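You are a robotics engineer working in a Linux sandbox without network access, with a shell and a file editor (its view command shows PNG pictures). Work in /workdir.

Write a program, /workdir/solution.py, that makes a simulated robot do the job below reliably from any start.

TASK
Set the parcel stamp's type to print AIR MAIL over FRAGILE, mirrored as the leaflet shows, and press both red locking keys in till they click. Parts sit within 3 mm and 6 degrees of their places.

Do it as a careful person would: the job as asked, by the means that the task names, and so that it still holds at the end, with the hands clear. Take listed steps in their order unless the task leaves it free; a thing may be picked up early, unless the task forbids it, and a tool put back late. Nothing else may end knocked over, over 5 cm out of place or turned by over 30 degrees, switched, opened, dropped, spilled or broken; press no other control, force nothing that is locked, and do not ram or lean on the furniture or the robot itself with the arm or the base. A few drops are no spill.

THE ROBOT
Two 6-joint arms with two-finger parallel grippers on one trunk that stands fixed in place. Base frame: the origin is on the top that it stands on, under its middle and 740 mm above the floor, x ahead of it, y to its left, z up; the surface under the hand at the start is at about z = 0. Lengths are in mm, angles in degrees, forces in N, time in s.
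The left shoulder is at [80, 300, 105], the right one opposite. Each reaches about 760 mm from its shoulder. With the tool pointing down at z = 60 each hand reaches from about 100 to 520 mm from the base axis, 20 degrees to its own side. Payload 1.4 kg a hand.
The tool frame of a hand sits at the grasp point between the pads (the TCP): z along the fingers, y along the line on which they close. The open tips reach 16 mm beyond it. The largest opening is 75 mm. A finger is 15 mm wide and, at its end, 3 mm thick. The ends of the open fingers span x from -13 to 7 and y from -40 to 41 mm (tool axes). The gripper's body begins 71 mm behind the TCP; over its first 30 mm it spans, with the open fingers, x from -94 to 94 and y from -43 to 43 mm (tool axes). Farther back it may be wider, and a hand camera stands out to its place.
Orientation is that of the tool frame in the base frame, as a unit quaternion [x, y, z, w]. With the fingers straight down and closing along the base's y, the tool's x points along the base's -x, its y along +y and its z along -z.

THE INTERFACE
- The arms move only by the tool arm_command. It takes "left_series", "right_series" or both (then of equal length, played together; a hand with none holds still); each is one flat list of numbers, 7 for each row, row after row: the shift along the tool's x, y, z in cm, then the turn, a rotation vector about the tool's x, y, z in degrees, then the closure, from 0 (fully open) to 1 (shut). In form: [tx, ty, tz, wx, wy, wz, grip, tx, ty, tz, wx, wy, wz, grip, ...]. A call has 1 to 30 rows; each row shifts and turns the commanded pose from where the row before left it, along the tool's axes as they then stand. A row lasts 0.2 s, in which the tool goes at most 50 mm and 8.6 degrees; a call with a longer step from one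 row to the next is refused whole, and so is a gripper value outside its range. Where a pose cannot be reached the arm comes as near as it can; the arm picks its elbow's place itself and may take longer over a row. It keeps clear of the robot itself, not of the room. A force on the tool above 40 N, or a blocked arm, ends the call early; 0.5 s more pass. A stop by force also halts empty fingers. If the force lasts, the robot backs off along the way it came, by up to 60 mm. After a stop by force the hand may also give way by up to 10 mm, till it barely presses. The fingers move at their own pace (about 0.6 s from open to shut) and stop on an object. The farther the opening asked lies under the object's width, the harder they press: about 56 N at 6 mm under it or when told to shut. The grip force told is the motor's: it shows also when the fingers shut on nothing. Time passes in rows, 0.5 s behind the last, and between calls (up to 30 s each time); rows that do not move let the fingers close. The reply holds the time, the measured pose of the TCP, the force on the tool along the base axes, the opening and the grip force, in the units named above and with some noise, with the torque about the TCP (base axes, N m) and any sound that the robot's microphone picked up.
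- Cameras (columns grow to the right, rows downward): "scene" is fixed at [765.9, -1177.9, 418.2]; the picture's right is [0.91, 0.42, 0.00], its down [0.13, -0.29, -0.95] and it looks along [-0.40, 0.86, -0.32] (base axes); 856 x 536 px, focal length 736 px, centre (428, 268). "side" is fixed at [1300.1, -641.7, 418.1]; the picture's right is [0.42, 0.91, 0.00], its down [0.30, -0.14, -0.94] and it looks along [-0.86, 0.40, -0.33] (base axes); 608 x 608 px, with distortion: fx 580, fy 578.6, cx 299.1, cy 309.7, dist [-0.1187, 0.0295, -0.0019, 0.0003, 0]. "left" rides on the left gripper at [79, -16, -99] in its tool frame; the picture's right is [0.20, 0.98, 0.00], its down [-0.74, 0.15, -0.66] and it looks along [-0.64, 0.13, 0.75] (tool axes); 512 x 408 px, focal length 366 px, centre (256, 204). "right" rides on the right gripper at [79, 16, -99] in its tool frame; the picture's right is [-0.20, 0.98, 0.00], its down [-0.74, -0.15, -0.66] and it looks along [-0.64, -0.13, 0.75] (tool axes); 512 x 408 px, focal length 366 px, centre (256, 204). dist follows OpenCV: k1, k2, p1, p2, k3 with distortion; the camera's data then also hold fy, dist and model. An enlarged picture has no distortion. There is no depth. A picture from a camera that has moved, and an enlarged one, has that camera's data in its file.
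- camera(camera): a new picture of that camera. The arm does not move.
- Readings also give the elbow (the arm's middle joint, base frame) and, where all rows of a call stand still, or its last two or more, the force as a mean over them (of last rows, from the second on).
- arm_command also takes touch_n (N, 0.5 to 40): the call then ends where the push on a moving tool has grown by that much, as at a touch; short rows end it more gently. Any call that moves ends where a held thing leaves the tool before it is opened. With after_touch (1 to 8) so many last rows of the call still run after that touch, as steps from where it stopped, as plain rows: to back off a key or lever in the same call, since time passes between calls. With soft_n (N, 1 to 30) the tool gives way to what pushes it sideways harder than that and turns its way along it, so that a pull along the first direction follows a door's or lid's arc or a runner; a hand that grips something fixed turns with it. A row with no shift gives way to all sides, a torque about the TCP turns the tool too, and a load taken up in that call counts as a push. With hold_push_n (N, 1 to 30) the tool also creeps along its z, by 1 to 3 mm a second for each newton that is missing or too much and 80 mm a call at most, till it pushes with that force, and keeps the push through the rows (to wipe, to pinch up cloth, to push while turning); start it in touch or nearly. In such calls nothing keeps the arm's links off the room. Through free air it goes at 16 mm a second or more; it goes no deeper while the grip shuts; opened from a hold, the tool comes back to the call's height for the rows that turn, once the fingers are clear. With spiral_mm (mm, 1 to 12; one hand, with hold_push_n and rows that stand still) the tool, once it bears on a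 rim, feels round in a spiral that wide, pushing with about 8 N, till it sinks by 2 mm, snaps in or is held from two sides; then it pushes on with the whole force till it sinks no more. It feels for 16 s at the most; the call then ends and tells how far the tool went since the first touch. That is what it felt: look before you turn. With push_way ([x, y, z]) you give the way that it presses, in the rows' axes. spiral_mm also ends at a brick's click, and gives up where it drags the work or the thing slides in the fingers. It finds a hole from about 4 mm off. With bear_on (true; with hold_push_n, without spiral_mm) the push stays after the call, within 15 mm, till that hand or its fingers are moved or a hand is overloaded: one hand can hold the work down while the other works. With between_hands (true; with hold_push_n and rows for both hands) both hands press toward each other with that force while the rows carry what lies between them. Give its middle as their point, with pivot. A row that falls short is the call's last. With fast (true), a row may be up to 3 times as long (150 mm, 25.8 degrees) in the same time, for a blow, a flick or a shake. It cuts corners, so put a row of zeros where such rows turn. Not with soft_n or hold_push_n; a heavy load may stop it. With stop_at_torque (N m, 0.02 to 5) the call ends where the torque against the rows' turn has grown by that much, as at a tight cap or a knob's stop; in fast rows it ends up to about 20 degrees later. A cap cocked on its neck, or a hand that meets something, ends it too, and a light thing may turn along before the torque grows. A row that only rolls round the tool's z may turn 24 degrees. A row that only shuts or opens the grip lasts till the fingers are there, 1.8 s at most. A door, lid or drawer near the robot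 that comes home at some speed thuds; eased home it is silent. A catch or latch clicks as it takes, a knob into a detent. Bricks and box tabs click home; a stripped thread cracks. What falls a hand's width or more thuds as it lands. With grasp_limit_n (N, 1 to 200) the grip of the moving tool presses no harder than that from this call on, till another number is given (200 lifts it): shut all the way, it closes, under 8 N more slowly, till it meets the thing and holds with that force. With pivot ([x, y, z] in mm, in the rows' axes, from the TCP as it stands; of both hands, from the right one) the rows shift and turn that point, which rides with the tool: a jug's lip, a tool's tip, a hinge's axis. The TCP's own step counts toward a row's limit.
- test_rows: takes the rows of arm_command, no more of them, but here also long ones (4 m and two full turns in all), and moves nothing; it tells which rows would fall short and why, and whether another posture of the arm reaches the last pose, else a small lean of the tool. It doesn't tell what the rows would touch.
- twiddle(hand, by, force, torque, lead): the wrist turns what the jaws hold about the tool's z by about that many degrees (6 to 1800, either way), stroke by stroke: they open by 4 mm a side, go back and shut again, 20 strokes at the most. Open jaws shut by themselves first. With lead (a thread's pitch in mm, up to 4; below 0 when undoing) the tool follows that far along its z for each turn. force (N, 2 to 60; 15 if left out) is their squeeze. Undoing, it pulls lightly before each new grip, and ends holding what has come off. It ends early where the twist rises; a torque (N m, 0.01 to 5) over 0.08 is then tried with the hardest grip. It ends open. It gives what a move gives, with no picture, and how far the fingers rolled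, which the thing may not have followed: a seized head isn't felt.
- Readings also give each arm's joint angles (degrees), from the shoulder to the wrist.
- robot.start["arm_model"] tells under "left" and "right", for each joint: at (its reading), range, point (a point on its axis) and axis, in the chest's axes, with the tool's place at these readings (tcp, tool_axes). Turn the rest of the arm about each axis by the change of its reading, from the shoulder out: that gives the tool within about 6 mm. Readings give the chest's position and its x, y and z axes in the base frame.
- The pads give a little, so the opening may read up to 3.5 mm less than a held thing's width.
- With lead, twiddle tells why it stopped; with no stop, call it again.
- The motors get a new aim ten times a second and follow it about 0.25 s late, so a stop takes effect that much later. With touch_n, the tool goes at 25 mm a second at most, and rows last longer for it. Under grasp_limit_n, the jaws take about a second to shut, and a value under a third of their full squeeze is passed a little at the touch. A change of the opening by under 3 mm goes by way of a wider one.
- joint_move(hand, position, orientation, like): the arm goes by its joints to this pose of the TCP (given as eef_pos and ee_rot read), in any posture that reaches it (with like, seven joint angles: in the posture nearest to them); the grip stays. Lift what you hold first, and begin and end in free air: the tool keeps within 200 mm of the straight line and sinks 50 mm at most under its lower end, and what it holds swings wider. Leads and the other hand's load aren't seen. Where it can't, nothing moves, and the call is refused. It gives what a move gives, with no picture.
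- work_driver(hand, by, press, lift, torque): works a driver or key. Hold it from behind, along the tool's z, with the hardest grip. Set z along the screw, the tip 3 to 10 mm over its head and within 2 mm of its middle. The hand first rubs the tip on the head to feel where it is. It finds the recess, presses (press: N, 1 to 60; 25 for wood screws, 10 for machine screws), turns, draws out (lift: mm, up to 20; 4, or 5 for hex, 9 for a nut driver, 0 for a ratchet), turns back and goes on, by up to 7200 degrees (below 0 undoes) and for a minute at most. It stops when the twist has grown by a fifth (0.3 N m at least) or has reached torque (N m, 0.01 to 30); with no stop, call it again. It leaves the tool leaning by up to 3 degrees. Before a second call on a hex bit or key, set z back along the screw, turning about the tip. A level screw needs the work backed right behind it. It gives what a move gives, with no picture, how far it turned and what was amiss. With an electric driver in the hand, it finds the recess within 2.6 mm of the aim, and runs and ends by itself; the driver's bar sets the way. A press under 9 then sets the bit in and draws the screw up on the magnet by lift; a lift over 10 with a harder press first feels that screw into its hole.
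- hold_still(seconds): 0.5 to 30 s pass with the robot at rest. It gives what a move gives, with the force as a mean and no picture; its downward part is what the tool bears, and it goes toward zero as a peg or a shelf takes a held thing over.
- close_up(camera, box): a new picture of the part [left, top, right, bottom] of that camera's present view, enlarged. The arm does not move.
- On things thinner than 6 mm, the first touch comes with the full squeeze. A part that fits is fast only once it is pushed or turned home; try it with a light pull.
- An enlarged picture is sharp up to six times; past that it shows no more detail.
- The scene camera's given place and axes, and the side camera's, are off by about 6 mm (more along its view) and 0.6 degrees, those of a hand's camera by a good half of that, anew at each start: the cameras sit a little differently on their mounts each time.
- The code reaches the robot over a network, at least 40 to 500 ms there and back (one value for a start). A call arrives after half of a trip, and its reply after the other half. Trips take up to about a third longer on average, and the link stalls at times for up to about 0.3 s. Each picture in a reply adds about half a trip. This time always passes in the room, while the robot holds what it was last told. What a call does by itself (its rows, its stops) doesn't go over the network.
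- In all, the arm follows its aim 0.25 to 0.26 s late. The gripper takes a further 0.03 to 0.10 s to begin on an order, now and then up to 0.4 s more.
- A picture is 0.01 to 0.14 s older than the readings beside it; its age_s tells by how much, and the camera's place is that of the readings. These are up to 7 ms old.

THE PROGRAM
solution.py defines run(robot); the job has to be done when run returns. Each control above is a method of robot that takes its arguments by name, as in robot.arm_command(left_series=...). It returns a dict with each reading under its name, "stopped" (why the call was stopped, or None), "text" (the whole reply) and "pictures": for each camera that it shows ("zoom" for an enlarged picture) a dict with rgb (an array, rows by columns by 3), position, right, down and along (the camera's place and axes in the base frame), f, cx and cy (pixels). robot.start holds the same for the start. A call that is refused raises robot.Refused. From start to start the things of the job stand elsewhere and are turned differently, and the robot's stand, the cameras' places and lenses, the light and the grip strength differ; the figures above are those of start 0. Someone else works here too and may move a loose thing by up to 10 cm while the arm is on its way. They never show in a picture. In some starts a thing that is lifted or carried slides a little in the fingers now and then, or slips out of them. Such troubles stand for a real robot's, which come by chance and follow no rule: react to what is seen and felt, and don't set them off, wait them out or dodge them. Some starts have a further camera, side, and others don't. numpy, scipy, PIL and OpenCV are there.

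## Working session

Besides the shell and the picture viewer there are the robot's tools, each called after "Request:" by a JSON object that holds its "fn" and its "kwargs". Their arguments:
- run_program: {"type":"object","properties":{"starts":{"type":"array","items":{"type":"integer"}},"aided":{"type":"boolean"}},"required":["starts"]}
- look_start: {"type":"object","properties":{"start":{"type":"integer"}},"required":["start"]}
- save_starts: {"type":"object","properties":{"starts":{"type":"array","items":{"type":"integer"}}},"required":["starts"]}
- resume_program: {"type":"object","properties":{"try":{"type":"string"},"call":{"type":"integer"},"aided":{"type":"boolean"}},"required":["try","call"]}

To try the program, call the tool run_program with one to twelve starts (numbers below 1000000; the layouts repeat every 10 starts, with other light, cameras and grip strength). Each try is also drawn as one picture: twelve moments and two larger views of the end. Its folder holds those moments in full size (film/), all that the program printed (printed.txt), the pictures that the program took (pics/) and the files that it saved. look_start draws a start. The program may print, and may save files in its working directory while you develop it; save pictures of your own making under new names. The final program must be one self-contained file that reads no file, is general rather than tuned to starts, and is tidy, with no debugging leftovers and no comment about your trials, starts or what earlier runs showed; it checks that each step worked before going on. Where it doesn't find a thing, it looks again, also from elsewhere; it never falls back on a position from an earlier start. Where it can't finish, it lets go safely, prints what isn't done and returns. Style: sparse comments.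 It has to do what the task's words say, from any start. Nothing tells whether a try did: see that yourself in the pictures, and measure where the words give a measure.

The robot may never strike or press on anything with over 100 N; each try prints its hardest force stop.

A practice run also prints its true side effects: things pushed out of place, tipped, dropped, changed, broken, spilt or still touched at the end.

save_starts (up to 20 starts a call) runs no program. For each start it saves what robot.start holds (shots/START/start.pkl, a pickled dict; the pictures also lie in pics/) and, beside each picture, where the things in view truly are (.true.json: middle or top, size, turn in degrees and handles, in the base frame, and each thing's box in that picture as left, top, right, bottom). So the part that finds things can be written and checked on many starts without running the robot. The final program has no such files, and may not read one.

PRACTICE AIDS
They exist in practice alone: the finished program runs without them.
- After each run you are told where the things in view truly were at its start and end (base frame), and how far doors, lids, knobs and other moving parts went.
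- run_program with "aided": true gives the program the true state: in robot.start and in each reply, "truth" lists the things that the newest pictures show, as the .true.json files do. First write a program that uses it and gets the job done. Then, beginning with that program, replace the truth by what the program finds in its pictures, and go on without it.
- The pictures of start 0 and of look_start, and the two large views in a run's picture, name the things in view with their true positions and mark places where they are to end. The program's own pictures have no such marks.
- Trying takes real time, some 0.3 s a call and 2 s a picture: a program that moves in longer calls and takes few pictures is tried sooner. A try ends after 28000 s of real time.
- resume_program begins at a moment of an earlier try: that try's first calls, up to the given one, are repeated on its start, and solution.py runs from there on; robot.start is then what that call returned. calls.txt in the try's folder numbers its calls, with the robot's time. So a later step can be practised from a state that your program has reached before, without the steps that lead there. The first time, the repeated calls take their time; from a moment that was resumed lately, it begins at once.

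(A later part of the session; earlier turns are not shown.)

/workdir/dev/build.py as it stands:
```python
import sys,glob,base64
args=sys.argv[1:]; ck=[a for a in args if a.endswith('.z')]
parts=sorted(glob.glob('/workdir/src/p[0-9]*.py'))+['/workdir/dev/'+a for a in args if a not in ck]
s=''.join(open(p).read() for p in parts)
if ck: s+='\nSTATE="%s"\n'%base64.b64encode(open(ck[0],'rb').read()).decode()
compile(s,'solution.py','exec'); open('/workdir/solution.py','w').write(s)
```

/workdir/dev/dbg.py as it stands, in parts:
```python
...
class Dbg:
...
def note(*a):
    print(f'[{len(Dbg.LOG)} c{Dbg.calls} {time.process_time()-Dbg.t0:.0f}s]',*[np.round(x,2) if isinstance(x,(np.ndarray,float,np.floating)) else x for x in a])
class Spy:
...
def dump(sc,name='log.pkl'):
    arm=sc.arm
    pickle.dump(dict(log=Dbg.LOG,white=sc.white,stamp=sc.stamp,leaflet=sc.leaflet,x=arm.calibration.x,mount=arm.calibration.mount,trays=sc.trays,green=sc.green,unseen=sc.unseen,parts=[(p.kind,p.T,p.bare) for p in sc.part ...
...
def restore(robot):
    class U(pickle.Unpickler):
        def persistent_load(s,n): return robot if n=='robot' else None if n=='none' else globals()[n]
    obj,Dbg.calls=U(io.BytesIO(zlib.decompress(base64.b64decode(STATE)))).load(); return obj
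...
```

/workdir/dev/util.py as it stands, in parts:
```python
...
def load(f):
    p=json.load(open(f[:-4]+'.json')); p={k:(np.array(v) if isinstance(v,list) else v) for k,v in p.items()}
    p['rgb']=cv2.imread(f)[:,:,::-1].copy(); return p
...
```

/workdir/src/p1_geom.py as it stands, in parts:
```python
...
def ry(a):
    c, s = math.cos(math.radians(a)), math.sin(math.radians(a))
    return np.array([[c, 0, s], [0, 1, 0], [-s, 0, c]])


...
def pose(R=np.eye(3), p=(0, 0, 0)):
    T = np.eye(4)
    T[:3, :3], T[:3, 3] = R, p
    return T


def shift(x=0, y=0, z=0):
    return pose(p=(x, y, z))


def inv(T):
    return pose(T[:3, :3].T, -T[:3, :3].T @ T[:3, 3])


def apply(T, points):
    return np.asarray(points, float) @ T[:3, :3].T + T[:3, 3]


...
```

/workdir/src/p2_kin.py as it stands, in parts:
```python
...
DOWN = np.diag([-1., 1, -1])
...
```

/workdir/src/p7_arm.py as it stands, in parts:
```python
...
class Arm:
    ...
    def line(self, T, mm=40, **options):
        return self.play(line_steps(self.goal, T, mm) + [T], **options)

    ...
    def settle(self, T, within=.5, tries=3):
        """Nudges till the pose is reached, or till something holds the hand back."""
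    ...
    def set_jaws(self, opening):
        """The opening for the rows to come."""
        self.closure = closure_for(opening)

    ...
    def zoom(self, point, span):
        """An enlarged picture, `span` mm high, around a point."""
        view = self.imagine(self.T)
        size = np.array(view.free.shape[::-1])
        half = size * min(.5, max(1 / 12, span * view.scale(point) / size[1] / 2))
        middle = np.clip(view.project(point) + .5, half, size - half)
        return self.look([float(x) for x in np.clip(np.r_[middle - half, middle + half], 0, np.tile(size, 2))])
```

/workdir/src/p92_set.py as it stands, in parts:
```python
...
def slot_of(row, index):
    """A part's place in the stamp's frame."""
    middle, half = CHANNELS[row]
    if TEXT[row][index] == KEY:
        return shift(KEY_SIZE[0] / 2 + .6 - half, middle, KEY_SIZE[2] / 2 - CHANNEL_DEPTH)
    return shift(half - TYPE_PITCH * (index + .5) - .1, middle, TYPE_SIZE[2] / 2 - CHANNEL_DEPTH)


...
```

Request:
{"fn": "run_program", "kwargs": {"starts": [0,9]}}

```text
start 0: the program ran to its end; ended at 858 s after 607 calls; force stops 0; side effects: none; picture: runs/023_start0/film.png
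truly, at the start (base frame, mm): letter a type block middle [100.0, -38.0, 12.0], turned -82.0 degrees; letter a type block middle [325.0, 181.0, 12.0], turned 74.0 degrees; letter i type block middle [236.0, -297.0, 12.0], turned 5.0 degrees; letter i type block middle [384.0, -64.0, 12.0], turned 125.0 degrees; letter i type block middle [363.0, -385.0, 12.0], turned 8.0 degrees; letter r type block middle [736.0, -264.0, 12.0], turned -28.0 degrees; letter r type block middle [354.0, -463.0, 12.0], turned 149.0 degrees; blank type block middle [416.0, -588.0, 11.0], turned -126.0 degrees; letter m type block middle [330.0, -331.0, 12.0], turned 155.0 degrees; letter l type block middle [457.0, -196.0, 12.0], turned -30.0 degrees; letter l type block middle [612.0, -231.0, 12.0], turned -49.0 degrees; letter f type block middle [64.0, -161.0, 12.0], turned -7.0 degrees; letter g type block middle [65.0, -82.0, 12.0], turned -13.0 degrees; letter e type block middle [142.0, 84.0, 12.0], turned -81.0 degrees; locking key middle [508.0, -342.0, 10.0], turned -2.0 degrees; locking key middle [741.0, -504.0, 10.0], turned -115.0 degrees
truly, at the end (base frame, mm): letter a type block middle [445.0, -282.0, 80.0], turned -45.0 degrees; letter a type block middle [325.0, 181.0, 12.0], turned 74.0 degrees; letter a type block middle [389.0, -225.0, 80.0], turned -45.0 degrees; letter i type block middle [377.0, -214.0, 80.0], turned -45.0 degrees; letter i type block middle [384.0, -64.0, 12.0], turned 125.0 degrees; letter i type block middle [434.0, -271.0, 80.0], turned -45.0 degrees; letter r type block middle [736.0, -264.0, 12.0], turned -28.0 degrees; letter r type block middle [422.0, -260.0, 80.0], turned -45.0 degrees; blank type block middle [411.0, -249.0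, 79.0], turned -45.0 degrees; letter m type block middle [400.0, -237.0, 80.0], turned -45.0 degrees; letter l type block middle [457.0, -196.0, 12.0], turned -30.0 degrees; letter l type block middle [365.0, -202.0, 80.0], turned -45.0 degrees; letter f type block middle [64.0, -161.0, 12.0], turned -7.0 degrees; letter g type block middle [65.0, -82.0, 12.0], turned -13.0 degrees; letter e type block middle [142.0, 84.0, 12.0], turned -81.0 degrees; locking key middle [354.0, -192.0, 79.0], turned -45.0 degrees
98 158s] !! SETBACK the part is not where it was
[147 c499 158s] recover None
[147 c499 158s] find L L@[616, -236, 11] z+ yaw-51
[147 c500 158s] plan L final=True p40>40 o36 e1.3
[148 c504 160s] reread True L@[614, -235, 14] z+ yaw-51 3.0
[150 c507 162s] plan L final=True p40>40 o36 e1.3
[151 c511 164s] reread True L@[614, -238, 15] z+ yaw-51 4.2
[152 c516 164s] check_hold 1.87 19.2 [ 2.8  0.1 17.6] [ 0.  0. 90.]
[153 c520 165s] measure 0.59 [ 386.6 -256.9   75.3] -46.29
[153 c520 165s] check_hold 1.66 19.2 [ 3.1  0.6 17.2] [-1. -0. 90.]
[153 c524 165s] press [-54.2  20. ] h 4.82 [-51.6  19.6] F 10.7
[153 c527 165s] slide -49.15 [-49.3  19.5   4.5]
[154 c528 166s] ! measure the stamp is not where it was
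[154 c528 166s] !! SETBACK the stamp is not where it was
[155 c532 166s] check_hold 1.85 19.1 [ 2.8 -0.1 17.5] [ 0.  0. 90.]
[155 c535 167s] recover None
[155 c535 167s] find L L@[361, -420, 11] z+ yaw-52
[155 c536 167s] plan L final=True p24>24 o36 e2.0
[156 c539 168s] reread True L@[361, -418, 10] z+ yaw-53 -0.6
[158 c542 171s] plan L final=True p24>24 o36 e2.0
[159 c545 172s] reread True L@[360, -418, 11] z+ yaw-53 0.2
[160 c551 172s] check_hold 1.84 19.2 [ 1.3 -0.1 17.6] [ 1.  0. 89.]
[161 c555 173s] measure 0.82 [ 386.2 -256.3   75.5] -46.43
[161 c555 173s] check_hold 1.83 19.2 [ 1.4  0.1 17.6] [-1. -0. 89.]
[161 c559 173s] press [-54.2  20. ] h 4.13 [-54.9  20. ] F 9.8
[161 c561 173s] slide -49.15 [-48.9  19.7   3.9]
[162 c562 174s] measure 0.75 [ 386.4 -256.8   76. ] -46.61
[162 c562 174s] standing L [ 1.1 -0.1  0. ] [ 0.  1. -0.] 0.91
[162 c564 174s] slide -50.58 [-50.4  20.2   3.8]
[163 c567 175s] measure 0.72 [ 386.2 -256.6   74.3] -46.36
[163 c567 175s] standing L [ 0.5  0.2 -0. ] [-0. -1. -0.] 0.77
[163 c567 175s] find key key@[514, -350, 10] z+ yaw-3
[163 c568 175s] plan key final=True p16>16 o36 e2.0
[164 c571 176s] reread True key@[511, -346, 9] z+ yaw177 -0.9
[166 c574 177s] plan key final=True p6>6 o36 e1.8
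[167 c577 178s] reread True key@[510, -346, 10] z+ yaw177 -0.4
[168 c583 178s] check_hold 1.82 18.6 [-3.5 -0.4 17.5] [ 1. -0. 89.]
[169 c587 179s] measure 0.76 [ 385.1 -255.3   75.8] -46.45
[169 c587 179s] check_hold 1.73 18.6 [-3.3 -0.4 17.6] [-2. -0. 88.]
[169 c593 179s] press [-64.4  20. ] h 2.99 [-65.1  19.1] F 4.8
[169 c594 179s] slide -65.0 [-64.8  19.1   3.2]
[169 c604 180s] press_home False [-3.9 -1.6 -0.9]
[170 c607 181s] measure 0.85 [ 385.2 -255.1   75.6] -46.43
[170 c607 181s] standing key [ 0.8 -0.4  0. ] [ 0. -1.  0.] 0.65

start 9: the program crashed; ended at 1559 s after 702 calls; force stops 0; side effects: none; picture: runs/023_start9/film.png
truly, at the start (base frame, mm): letter a type block middle [130.0, -19.0, 12.0], turned 118.0 degrees; letter a type block middle [145.0, -104.0, 12.0], turned -80.0 degrees; letter a type block middle [125.0, 140.0, 12.0], turned -94.0 degrees; letter i type block middle [259.0, -32.0, 12.0], turned -105.0 degrees; letter i type block middle [139.0, -186.0, 12.0], turned -10.0 degrees; letter i type block middle [346.0, -262.0, 12.0], turned 112.0 degrees; letter r type block middle [417.0, -172.0, 12.0], turned 118.0 degrees; letter r type block middle [409.0, -438.0, 12.0], turned -162.0 degrees; blank type block middle [272.0, -376.0, 11.0], turned -107.0 degrees; letter m type block middle [425.0, -276.0, 12.0], turned 177.0 degrees; letter l type block middle [377.0, -388.0, 12.0], turned 99.0 degrees; letter l type block middle [345.0, -302.0, 12.0], turned 123.0 degrees; letter f type block middle [255.0, 226.0, 12.0], turned 100.0 degrees; letter g type block middle [400.0, -214.0, 12.0], turned 54.0 degrees; letter e type block middle [333.0, -155.0, 12.0], turned -2.0 degrees; locking key middle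 [274.0, -552.0, 19.0], turned -27.0 degrees
truly, at the end (base frame, mm): letter a type block middle [265.0, -182.0, 80.0], turned -90.0 degrees; letter a type block middle [265.0, -262.0, 80.0], turned -89.0 degrees; letter a type block middle [125.0, 140.0, 12.0], turned -94.0 degrees; letter i type block middle [259.0, -32.0, 12.0], turned -105.0 degrees; letter i type block middle [265.0, -246.0, 80.0], turned 91.0 degrees; letter i type block middle [265.0, -165.0, 80.0], turned 90.0 degrees; letter r type block middle [265.0, -230.0, 80.0], turned -89.0 degrees; letter r type block middle [409.0, -438.0, 12.0], turned -162.0 degrees; blank type block middle [265.0, -214.0, 79.0], turned -89.0 degrees; letter m type block middle [265.0, -198.0, 80.0], turned -89.0 degrees; letter l type block middle [349.0, -379.0, 12.0], turned 100.0 degrees; letter l type block middle [382.0, -299.0, 12.0], turned 126.0 degrees; letter f type block middle [255.0, 226.0, 12.0], turned 100.0 degrees; letter g type block middle [400.0, -214.0, 12.0], turned 54.0 degrees; letter e type block middle [333.0, -155.0, 12.0], turned -2.0 degrees; locking key middle [274.0, -552.0, 19.0], turned -27.0 degrees
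  0.]
[184 c646 632s] reread True L@[383, -386, 11] z+ yaw100 0.5
[185 c647 634s] plan_drag [-13.  26.  92.  62.  90. -13.] [-26.  15.   0.]
[186 c650 635s] reread True L@[383, -386, 11] z+ yaw100 0.6
[187 c651 638s] plan_drag [-13.  26.  92.  62.  90. -13.] [-26.  15.   0.]
[188 c660 639s] reread False L@[357, -371, 11] z+ yaw100 0.6
[189 c661 640s] reread True L@[369, -378, 12] z+ yaw101 1.0
[189 c661 640s] find L L@[369, -378, 12] z+ yaw101
[189 c667 674s] plan L None
[189 c667 674s] ! plan_drag the part is out of reach
[189 c667 674s] !! SETBACK the part is out of reach
[189 c668 674s] recover None
[189 c668 674s] find L L@[402, -297, 12] z+ yaw127
[189 c674 705s] plan L None
[189 c674 705s] ! plan_drag the part is out of reach
[189 c674 705s] !! SETBACK the part is out of reach
[189 c675 705s] recover None
[189 c675 705s] find L L@[369, -378, 12] z+ yaw101
[189 c681 737s] plan L None
[189 c681 737s] ! plan_drag the part is out of reach
[189 c681 737s] !! SETBACK the part is out of reach
[189 c682 737s] recover None
[189 c682 737s] find L L@[402, -297, 12] z+ yaw127
[189 c688 767s] plan L None
[189 c688 767s] ! plan_drag the part is out of reach
[189 c688 767s] !! SETBACK the part is out of reach
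[189 c689 767s] TEXT right hand out of reach, approached as far as the arm can: row 1 (row 1: joint 4 at its end (1 is at the shoulder); short by 7.0 mm and 0.0 degrees)
[189 c689 767s] recover None
[189 c689 767s] find L L@[369, -378, 12] z+ yaw101
[189 c695 799s] plan L None
[189 c695 799s] ! plan_drag the part is out of reach
[189 c695 799s] !! SETBACK the part is out of reach
[189 c696 799s] TEXT right hand out of reach, approached as far as the arm can: row 1 (row 1: joint 4 at its end (1 is at the shoulder); short by 7.0 mm and 0.0 degrees)
[189 c696 799s] recover None
[189 c696 799s] find L L@[402, -297, 12] z+ yaw127
[189 c702 834s] plan L None
[189 c702 834s] ! plan_drag the part is out of reach
[189 c702 834s] !! SETBACK the part is out of reach
Traceback (most recent call last):
  File "solution.py", line 1983, in run
    while len(sc.rows[0])<9: j.fill(0)
                             ~~~~~~^^^
  File "solution.py", line 1888, in fill
    raise Unfinished("the next part cannot be set")
<run_path>.Unfinished: the next part cannot be set
```

```bash
cd /workdir; ls runs/023_start0/*.z | tr '\n' ' '; grep "SETBACK\|standing\|press\|measure\|STOP\|TEXT\|None@\|refused" runs/023_start0/printed.txt | cut -c1-250 | head -70
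```

```text
runs/023_start0/ck_0153.z runs/023_start0/ck_0184.z runs/023_start0/ck_0215.z runs/023_start0/ck_0248.z runs/023_start0/ck_0269.z runs/023_start0/ck_0303.z runs/023_start0/ck_0340.z runs/023_start0/ck_0367.z runs/023_start0/ck_0394.z runs/023_start0/ck_0413.z runs/023_start0/ck_0443.z runs/023_start0/ck_0463.z runs/023_start0/ck_0493.z runs/023_start0/ck_0567.z runs/023_start0/ck_0607.z [65 c153 66s] ['I@[365, -391, 11] z+ yaw7', 'R@[354, -468, 11] z+ yaw147', 'None@[414, -595, 11] z+ yaw52', 'None@[624, -238, 11] z+ yaw130', 'key@[514, -350, 10] z+ yaw-3', 'I@[235, -299, 11] z+ yaw4', 'A@[242, -111, 22] z+ yaw-70', 'I@[387, -70, 11
[68 c159 69s] !! SETBACK the part is not where it was
[80 c203 81s] measure 0.78 [ 387.  -254.3   76.7] -46.3
[80 c208 81s] press [59.4 20. ] h 4.73 [59.7 18.4] F 6.5
[81 c215 82s] measure 0.78 [ 387.3 -254.5   76.7] -46.34
[81 c215 82s] standing A [-0.7 -0.4  0. ] [0. 1. 1.] 0.85
[86 c234 86s] measure 0.79 [ 387.  -255.1   76. ] -46.3
[86 c240 86s] press [43.2 20. ] h 4.26 [42.3 19.2] F 9.1
[87 c248 87s] measure 0.87 [ 387.8 -255.3   76.5] -46.46
[87 c248 87s] standing I [-2.7 -0.5  0. ] [0. 1. 0.] 0.72
[98 c289 101s] measure 0.81 [ 387.4 -255.4   76. ] -46.37
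[98 c295 101s] press [26.9 20. ] h 3.93 [28.  18.9] F 8.8
[99 c303 102s] measure 0.8 [ 387.9 -255.9   76.4] -46.5
[99 c303 102s] standing R [-1.5 -0.6  0. ] [-0.  1.  0.] 0.76
[107 c329 119s] measure 0.79 [ 388.1 -256.4   75.9] -46.43
[107 c332 119s] press [10.7 20. ] h 3.4 [ 9.9 19.9] F 8.6
[108 c340 120s] measure 0.79 [ 387.1 -255.4   76.6] -46.57
[108 c340 120s] standing blank [-0.3 -0.3  0. ] [ 0. -0.  0.] 0.61
[122 c384 134s] measure 0.76 [ 386.  -255.6   75.7] -46.52
[122 c389 134s] press [-5.5 20. ] h 5.31 [-4.5 19.5] F 8.2
[123 c394 135s] measure 0.86 [ 386.5 -255.6   76.1] -46.53
[123 c394 135s] standing M [0.2 0.1 0. ] [0. 1. 0.] 0.81
[133 c432 146s] measure 0.84 [ 386.2 -255.1   75.9] -46.28
[133 c438 146s] press [-21.7  20. ] h 5.13 [-22.5  18.5] F 12.0
[134 c443 147s] measure 0.86 [ 386.4 -254.9   75.9] -46.3
[134 c443 147s] standing A [-0.  -0.3  0. ] [0. 1. 0.] 0.74
[144 c482 155s] measure 0.83 [ 385.9 -254.8   76. ] -46.25
[144 c488 155s] press [-37.9  20. ] h 3.98 [-37.8  18.9] F 9.6
[145 c493 156s] measure 0.85 [ 386.2 -254.9   76. ] -46.34
[145 c493 156s] standing I [-1.5 -0.1 -0. ] [-0.  1. -0.] 0.83
[147 c498 158s] !! SETBACK the part is not where it was
[153 c520 165s] measure 0.59 [ 386.6 -256.9   75.3] -46.29
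[153 c524 165s] press [-54.2  20. ] h 4.82 [-51.6  19.6] F 10.7
[154 c528 166s] ! measure the stamp is not where it was
[154 c528 166s] !! SETBACK the stamp is not where it was
[161 c555 173s] measure 0.82 [ 386.2 -256.3   75.5] -46.43
[161 c559 173s] press [-54.2  20. ] h 4.13 [-54.9  20. ] F 9.8
[162 c562 174s] measure 0.75 [ 386.4 -256.8   76. ] -46.61
[162 c562 174s] standing L [ 1.1 -0.1  0. ] [ 0.  1. -0.] 0.91
[163 c567 175s] measure 0.72 [ 386.2 -256.6   74.3] -46.36
[163 c567 175s] standing L [ 0.5  0.2 -0. ] [-0. -1. -0.] 0.77
[169 c587 179s] measure 0.76 [ 385.1 -255.3   75.8] -46.45
[169 c593 179s] press [-64.4  20. ] h 2.99 [-65.1  19.1] F 4.8
[169 c604 180s] press_home False [-3.9 -1.6 -0.9]
[170 c607 181s] measure 0.85 [ 385.2 -255.1   75.6] -46.43
[170 c607 181s] standing key [ 0.8 -0.4  0. ] [ 0. -1.  0.] 0.65
```

```bash
cd /workdir; grep "SETBACK\|standing\|plan\|STOP\|TEXT\|None@\|refused" runs/023_start9/printed.txt | cut -c1-450 | head -90 | awk '{k=$4" "$5" "$6" "$7; if(k!=p)print; p=k}'
```

```text
[73 c167 74s] ['A@[167, -99, 11] z+ yaw-80', 'I@[281, -24, 11] z+ yaw76', 'A@[144, 151, 11] z+ yaw-93', 'F@[276, 240, 11] z+ yaw100', 'L@[396, -386, 11] z+ yaw99', 'G@[414, -212, 11] z+ yaw55', 'M@[451, -266, 11] z+ yaw177', 'R@[444, -162, 11] z+ yaw119', 'R@[429, -436, 11] z+ yaw-162', 'None@[288, -374, 11] z+ yaw74', 'T@[233, -572, 20] z+ yaw-103', 'Y@[223, -618, 20] z+ yaw-103', 'P@[277, -630, 20] z+ yaw-103', 'key@[303, -548, 19] z+ yaw154', 
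[73 c168 79s] plan A final=False p25>25 o32 e2.0
[78 c190 87s] plan A final=True p6>6 o36 e1.4
[84 c220 93s] standing A [-0.9  0.2  0. ] [0. 1. 0.] 0.89
[84 c221 93s] plan I final=True p6>6 o36 e1.1
[90 c253 99s] standing I [-4.3 -0.3  0. ] [0. 1. 0.] 0.82
[90 c254 100s] plan R final=True p6>6 o36 e1.4
[97 c287 107s] standing R [-1.8 -0.7  0. ] [0. 1. 0.] 0.72
[97 c288 110s] plan blank final=True p6>6 o36 e1.3
[103 c316 117s] standing blank [-2.8 -0.1  0. ] [ 0. -0.  0.] 0.71
[103 c317 122s] plan M final=False p-20>-20 o32 e2.0
[110 c344 135s] plan M final=True p6>6 o36 e1.3
[116 c371 141s] standing M [-3.4 -0.8  0. ] [-0.  1.  1.] 0.75
[116 c372 141s] plan A final=True p6>6 o36 e1.2
[122 c406 147s] standing A [-3.4 -0.3  0. ] [0. 1. 1.] 0.88
[122 c407 161s] plan I final=False p-5>-5 o36 e1.8
[125 c413 164s] plan I final=True p6>6 o25 e1.2
[132 c446 170s] standing I [-2. -0.  0.] [0. 1. 0.] 0.85
[132 c452 198s] plan L None
[132 c452 200s] plan_drag [ -0.  19. 101.  60.  90.  -0.] [29.  8.  0.]
[139 c476 253s] plan L None
[139 c476 257s] plan_drag [ -0.  20. 101.  59.  90.  -0.] [29.  8.  0.]
[146 c500 304s] plan L None
[146 c500 306s] plan_drag [ -0.  20. 101.  59.  90.  -0.] [29.  8.  0.]
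[153 c523 361s] plan L None
[153 c523 363s] plan_drag [  0.  20. 101.  59.  90.   0.] [29. -8.  0.]
[160 c547 413s] plan L None
[160 c547 415s] plan_drag [  0.  21. 100.  59.  90.   0.] [30.  0.  0.]
[162 c551 418s] plan_drag [  0.  20. 100.  60.  90.   0.] [30.  0.  0.]
[164 c555 422s] plan_drag [  1.  21. 100.  60.  90.   0.] [29. -8.  0.]
[166 c569 465s] plan L None
[166 c569 467s] plan_drag [-1. 23. 97. 60. 90. -0.] [29.  8.  0.]
[168 c573 471s] plan_drag [-1. 22. 97. 60. 90. -0.] [29.  8.  0.]
[170 c577 474s] plan_drag [-0. 23. 97. 60. 90. -0.] [30.  0.  0.]
[173 c592 510s] plan L None
[173 c592 513s] plan_drag [-1. 23. 96. 61. 90. -0.] [29.  8.  0.]
[178 c615 556s] plan L None
[178 c615 556s] ! plan_drag the part is out of reach
[178 c615 556s] !! SETBACK the part is out of reach
[178 c622 586s] plan L None
[178 c622 588s] plan_drag [ -8.  25.  94.  61.  90. -54.] [-29.   8.   0.]
[180 c626 592s] plan_drag [ -9.  25.  93.  62.  90. -54.] [-29.   8.   0.]
[183 c643 629s] plan L None
[183 c643 631s] plan_drag [-10.  24.  95.  61.  90. -40.] [-26.  15.   0.]
[185 c647 634s] plan_drag [-13.  26.  92.  62.  90. -13.] [-26.  15.   0.]
[189 c667 674s] plan L None
[189 c667 674s] ! plan_drag the part is out of reach
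[189 c667 674s] !! SETBACK the part is out of reach
[189 c674 705s] plan L None
[189 c674 705s] ! plan_drag the part is out of reach
[189 c674 705s] !! SETBACK the part is out of reach
[189 c681 737s] plan L None
[189 c681 737s] ! plan_drag the part is out of reach
[189 c681 737s] !! SETBACK the part is out of reach
[189 c688 767s] plan L None
[189 c688 767s] ! plan_drag the part is out of reach
[189 c688 767s] !! SETBACK the part is out of reach
[189 c689 767s] TEXT right hand out of reach, approached as far as the arm can: row 1 (row 1: joint 4 at its end (1 is at the shoulder); short by 7.0 mm and 0.0 degrees)
[189 c695 799s] plan L None
[189 c695 799s] ! plan_drag the part is out of reach
[189 c695 799s] !! SETBACK the part is out of reach
[189 c696 799s] TEXT right hand out of reach, approached as far as the arm can: row 1 (row 1: joint 4 at its end (1 is at the shoulder); short by 7.0 mm and 0.0 degrees)
[189 c702 834s] plan L None
[189 c702 834s] ! plan_drag the part is out of reach
[189 c702 834s] !! SETBACK the part is out of reach
```

View /workdir/runs/023_start9/film.png

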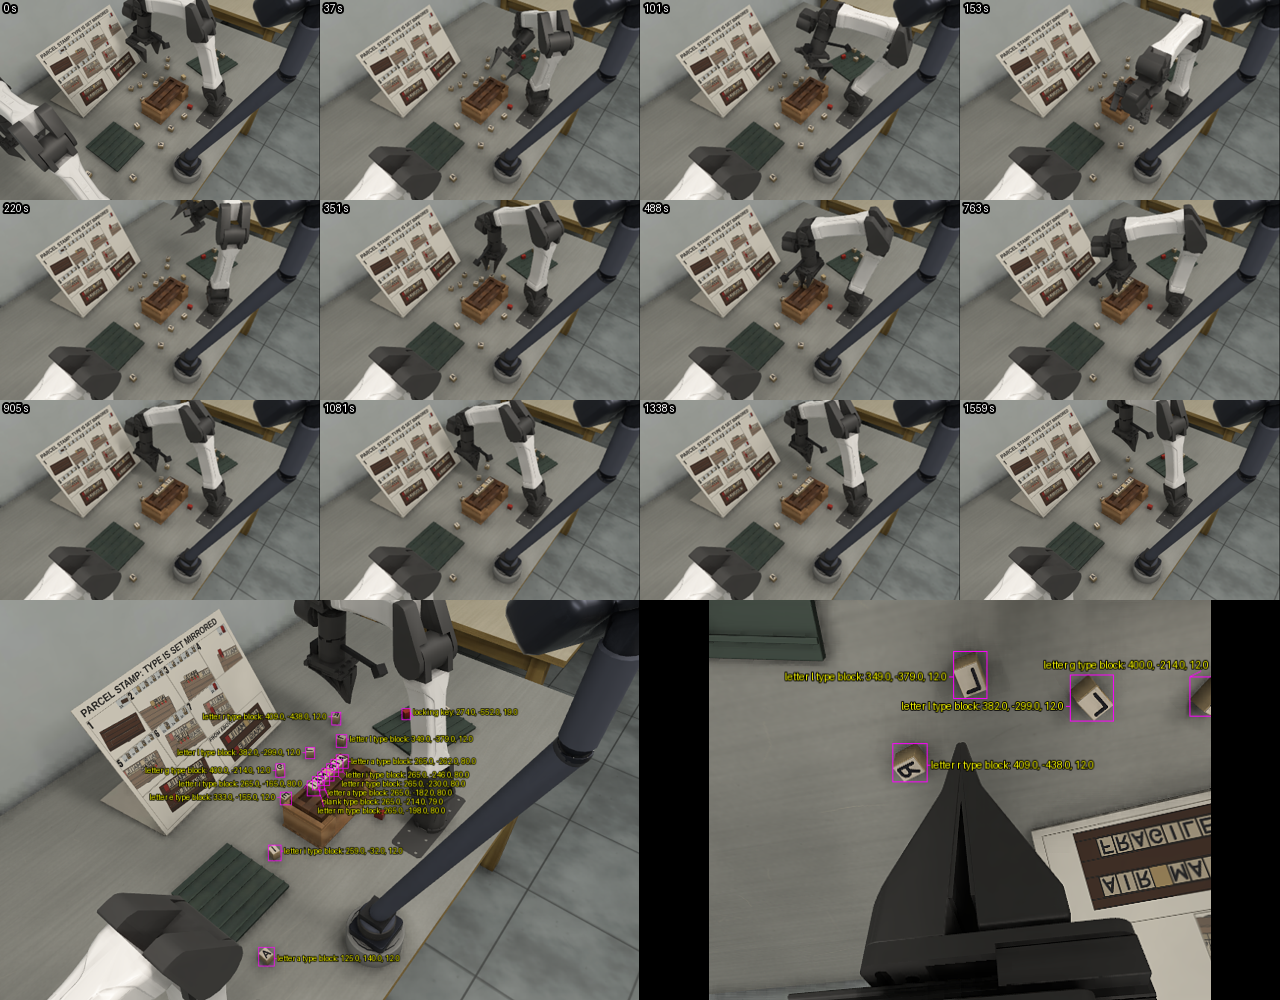

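```bash
cd /workdir/dev; cat > e19.py <<'E'
def run(robot):
    robot=Spy(robot); j=restore(robot); sc=j.scene; arm=j.arm; st=j.setter; Dbg.LOG=[]
    slot=slot_of(0,8); key=sc.rows[0][-1]
    def log(r=None):
        note(r,apply(inv(st.stamp)@arm.T,(7,0,16)).round(1),apply(inv(st.stamp)@arm.goal,(7,0,16))[2],arm.force.round(),arm.clicks)
    def look(): arm.zoom(apply(st.stamp,(-55,12,10)),70)
    try:
        R=st.stamp[:3,:3]@DOWN@ry(-10); top=apply(st.stamp,slot[:3,3]+(-1,0,10)); T=pose(R,top-R@(7,0,16))
        arm.set_jaws(0); arm.line(shift(z=14)@T,8); arm.settle(shift(z=6)@T); log(); look(); light=arm.goal
        for k in range(16):
            r=arm.line(shift(z=-2.5)@arm.goal,2.5); log(r)
            if arm.clicks or r: break
            if k==5: look()
        look(); arm.line(light,5); log(); arm.line(shift(z=20)@arm.goal); look()
    finally: dump(sc)
E
python3 build.py dbg.py watch.py e19.py ../runs/023_start0/ck_0607.z; python3 - <<'E'
import pickle,numpy as np
for s in (0,9,5,3):
    d=pickle.load(open(f'/workdir/shots/{s}/start.pkl','rb')); print(s,d['chest position'],d['right_eef_pos'],d['right_joint angles'],[j['point'] for j in d['arm_model']['right']['joints']][:2] if 'joints' in d['arm_model']['right'] else str(d['arm_model']['right'])[:300])
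E
```

```text
0 [0.0, -0.0, 104.9] [398.8, -297.6, 130.8] [0.2, 24.9, 0.0, 72.8, 82.1, 89.7, 0.5] {'at': [0.2, 24.87, 0.0, 72.79, 82.1, 89.75, 0.49], 'range': [[-148.0, 173.0], [-88.0, 118.0], [0.0, 0.0], [2.0, 175.0], [-88.0, 88.0], [2.0, 178.0], [-118.0, 118.0]], 'point': [[60.0, -300.0, -40.9], [80.0, -299.9, 0.0], [80.0, -299.9, 0.0], [191.0, -299.5, 239.6], [441.8, -298.6, 266.4], [481.6, -
9 [-0.1, 0.2, 105.1] [397.2, -297.1, 130.7] [0.3, 25.0, 0.0, 72.7, 82.6, 89.7, 0.5] {'at': [0.26, 25.04, 0.0, 72.68, 82.64, 89.68, 0.5], 'range': [[-148.0, 173.0], [-88.0, 118.0], [0.0, 0.0], [2.0, 175.0], [-88.0, 88.0], [2.0, 178.0], [-118.0, 118.0]], 'point': [[60.0, -300.0, -40.9], [80.0, -299.9, 0.0], [80.0, -299.9, 0.0], [191.7, -299.4, 239.2], [442.6, -298.2, 265.8], [481.6, 
5 [-0.1, -0.0, 105.1] [399.0, -297.5, 131.2] [0.2, 24.8, 0.0, 72.9, 82.0, 89.7, 0.5] {'at': [0.22, 24.76, 0.0, 72.9, 81.97, 89.7, 0.52], 'range': [[-148.0, 173.0], [-88.0, 118.0], [0.0, 0.0], [2.0, 175.0], [-88.0, 88.0], [2.0, 178.0], [-118.0, 118.0]], 'point': [[60.0, -300.0, -40.9], [80.0, -299.9, 0.0], [80.0, -299.9, 0.0], [190.6, -299.5, 239.8], [441.4, -298.5, 266.6], [481.3, -
3 [-0.1, -0.1, 105.1] [399.0, -297.9, 130.9] [0.2, 24.8, 0.0, 72.8, 82.0, 89.8, 0.5] {'at': [0.19, 24.83, 0.0, 72.82, 82.05, 89.83, 0.52], 'range': [[-148.0, 173.0], [-88.0, 118.0], [0.0, 0.0], [2.0, 175.0], [-88.0, 88.0], [2.0, 178.0], [-118.0, 118.0]], 'point': [[60.0, -300.0, -40.9], [80.0, -299.9, 0.0], [80.0, -299.9, 0.0], [190.8, -299.5, 239.6], [441.7, -298.7, 266.5], [481.6,
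```

Request:
{"fn": "resume_program", "kwargs": {"try": "023_start0", "call": 607}}

```text
start 0: the program ran to its end; ended at 877 s after 25 calls; force stops 1, the hardest at 46 N; side effects: none; picture: runs/024_start0/film.png
truly, at the start (base frame, mm): letter a type block middle [100.0, -38.0, 12.0], turned -82.0 degrees; letter a type block middle [325.0, 181.0, 12.0], turned 74.0 degrees; letter i type block middle [236.0, -297.0, 12.0], turned 5.0 degrees; letter i type block middle [384.0, -64.0, 12.0], turned 125.0 degrees; letter i type block middle [363.0, -385.0, 12.0], turned 8.0 degrees; letter r type block middle [736.0, -264.0, 12.0], turned -28.0 degrees; letter r type block middle [354.0, -463.0, 12.0], turned 149.0 degrees; blank type block middle [416.0, -588.0, 11.0], turned -126.0 degrees; letter m type block middle [330.0, -331.0, 12.0], turned 155.0 degrees; letter l type block middle [457.0, -196.0, 12.0], turned -30.0 degrees; letter l type block middle [612.0, -231.0, 12.0], turned -49.0 degrees; letter f type block middle [64.0, -161.0, 12.0], turned -7.0 degrees; letter g type block middle [65.0, -82.0, 12.0], turned -13.0 degrees; letter e type block middle [142.0, 84.0, 12.0], turned -81.0 degrees; locking key middle [508.0, -342.0, 10.0], turned -2.0 degrees; locking key middle [741.0, -504.0, 10.0], turned -115.0 degrees
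truly, at the end (base frame, mm): letter a type block middle [442.0, -282.0, 80.0], turned -45.0 degrees; letter a type block middle [325.0, 181.0, 12.0], turned 74.0 degrees; letter a type block middle [386.0, -225.0, 80.0], turned -44.0 degrees; letter i type block middle [375.0, -213.0, 82.0], turned -46.0 degrees; letter i type block middle [384.0, -64.0, 12.0], turned 125.0 degrees; letter i type block middle [431.0, -270.0, 80.0], turned -45.0 degrees; letter r type block middle [736.0, -264.0, 12.0], turned -28.0 degrees; letter r type block middle [420.0, -259.0, 80.0], turned -44.0 degrees; blank type block middle [409.0, -247.0, 79.0], turned -44.0 degrees; letter m type block middle [397.0, -236.0, 80.0], turned -44.0 degrees; letter l type block middle [457.0, -196.0, 12.0], turned -30.0 degrees; letter l type block middle [355.0, -195.0, 76.0], turned 39.0 degrees; letter f type block middle [64.0, -161.0, 12.0], turned -7.0 degrees; letter g type block middle [65.0, -82.0, 12.0], turned -13.0 degrees; letter e type block middle [142.0, 84.0, 12.0], turned -81.0 degrees; locking key middle [508.0, -342.0, 10.0], turned -2.0 degrees
[0 c610 0s] None [-71.8  -5.6  30.5] 48.38 [-0. -0.  0.] 0
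[1 c612 0s] None [-72.5  -6.9  28.6] 45.88 [-0. -0.  1.] 0
[1 c613 0s] None [-73.3  -7.1  25.1] 43.38 [ 0. -1.  2.] 0
[1 c614 0s] None [-72.9  -6.6  22.5] 40.88 [-0. -0.  1.] 0
[1 c615 0s] None [-73.1  -7.3  20. ] 38.38 [2. 1. 2.] 0
[1 c616 0s] None [-73.1  -7.2  17.3] 35.88 [2. 0. 1.] 0
[1 c617 0s] None [-73.   -6.7  15.2] 33.38 [-1. -0.  0.] 0
[2 c619 0s] None [-72.8  -6.5  13.8] 30.88 [-0. -1.  2.] 0
[2 c620 0s] None [-72.4  -5.8  11.1] 28.38 [-0. -0.  2.] 0
[2 c621 0s] None [-73.   -6.4   7.7] 25.88 [ 0. -1.  2.] 0
[2 c622 0s] None [-73.   -6.1   5.6] 23.38 [ 1. -1.  2.] 0
[2 c623 0s] None [-73.1  -6.3   2.9] 20.88 [4. 1. 4.] 0
[2 c624 0s] None [-73.1  -6.3   2.4] 18.38 [4. 2. 9.] 0
[2 c625 0s] None [-72.5  -6.8   1.9] 15.88 [ 3.  1. 14.] 0
[2 c626 0s] None [-72.7  -6.5   1.2] 13.38 [ 2.  1. 20.] 0
[2 c627 0s] None [-73.2  -8.   -0.6] 10.88 [ 1. -0. 23.] 0
[2 c628 0s] None [-73.9  -8.   -1.3] 8.38 [ 2.  0. 26.] 0
[3 c630 0s] None [-73.8  -5.7  27.8] 48.38 [ 1. -0. -1.] 0
```

```bash
cd /workdir; ls src dev runs; wc -l src/*.py; tail -15 runs/023_start0/calls.txt; ls runs/023_start0 | head -40
```

```text
dev:
armfit.py
build.py
ck.py
core0.py
dbg.py
e10.py
e11.py
e12.py
e13.py
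e14.py
e15.py
e16.py
e17.py
e18.py
e19.py
e2.py
e3.py
e4.py
e5.py
e6.py
e7.py
e8.py
e9.py
faces.pkl
fing.py
fing2.py
kin0.py
layouts.pkl
lib.py
mock.py
mont.py
ov.py
pics.py
set1.pkl
src_bak1
t1.py
t_blk.py
t_cal.py
t_cal2.py
t_cal3.py
t_dims.py
t_drag.py
t_far.py
t_font.py
t_foot.py
t_hold.py
t_ins.py
t_ins2.py
t_key.py
t_key2.py
t_key3.py
t_key4.py
t_key5.py
t_lay.py
t_m.py
t_plan.py
t_probe.py
t_reach.py
t_read.py
t_set.py
t_set2.py
t_set3.py
t_shape.py
t_tmp.py
t_z.py
util.py
vis0.py
vis1.py
vis2.py
watch.py

runs:
002_start5
003_start9
004_start0
005_start0
006_start0
006_start5
007_start0
008_start0
009_start0
010_start10
010_start11
010_start12
010_start13
010_start14
010_start15
010_start16
010_start17
010_start18
010_start19
011_start10
011_start11
011_start12
011_start13
011_start14
011_start15
011_start16
011_start17
011_start18
011_start19
012_start22
012_start25
012_start29
013_start22
014_start5
015_start0
016_start0
017_start0
018_start0
019_start0
020_start0
021_start0
022_start0
023_start0
023_start9
024_start0

src:
p1_geom.py
p2_kin.py
p3_view.py
p4_stamp.py
p5_parts.py
p6_room.py
p7_arm.py
p8_scene.py
p91_hand.py
p92_set.py
p93_run.py
   71 src/p1_geom.py
   61 src/p2_kin.py
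  173 src/p3_view.py
  186 src/p4_stamp.py
  266 src/p5_parts.py
   85 src/p6_room.py
  134 src/p7_arm.py
  346 src/p8_scene.py
  332 src/p91_hand.py
  146 src/p92_set.py
   97 src/p93_run.py
 1897 total
593 841.6 s arm_command
594 842.9 s arm_command
595 844.0 s arm_command
596 845.0 s arm_command
597 846.1 s arm_command
598 847.1 s arm_command
599 848.2 s arm_command
600 849.3 s arm_command
601 850.3 s arm_command
602 851.4 s arm_command
603 852.5 s arm_command
604 854.4 s arm_command
605 856.0 s arm_command
606 857.6 s arm_command
607 857.7 s close_up
calls.txt
ck_0153.z
ck_0184.z
ck_0215.z
ck_0248.z
ck_0269.z
ck_0303.z
ck_0340.z
ck_0367.z
ck_0394.z
ck_0413.z
ck_0443.z
ck_0463.z
ck_0493.z
ck_0567.z
ck_0607.z
film
film.png
log.pkl
pics
printed.txt
solution.py
```

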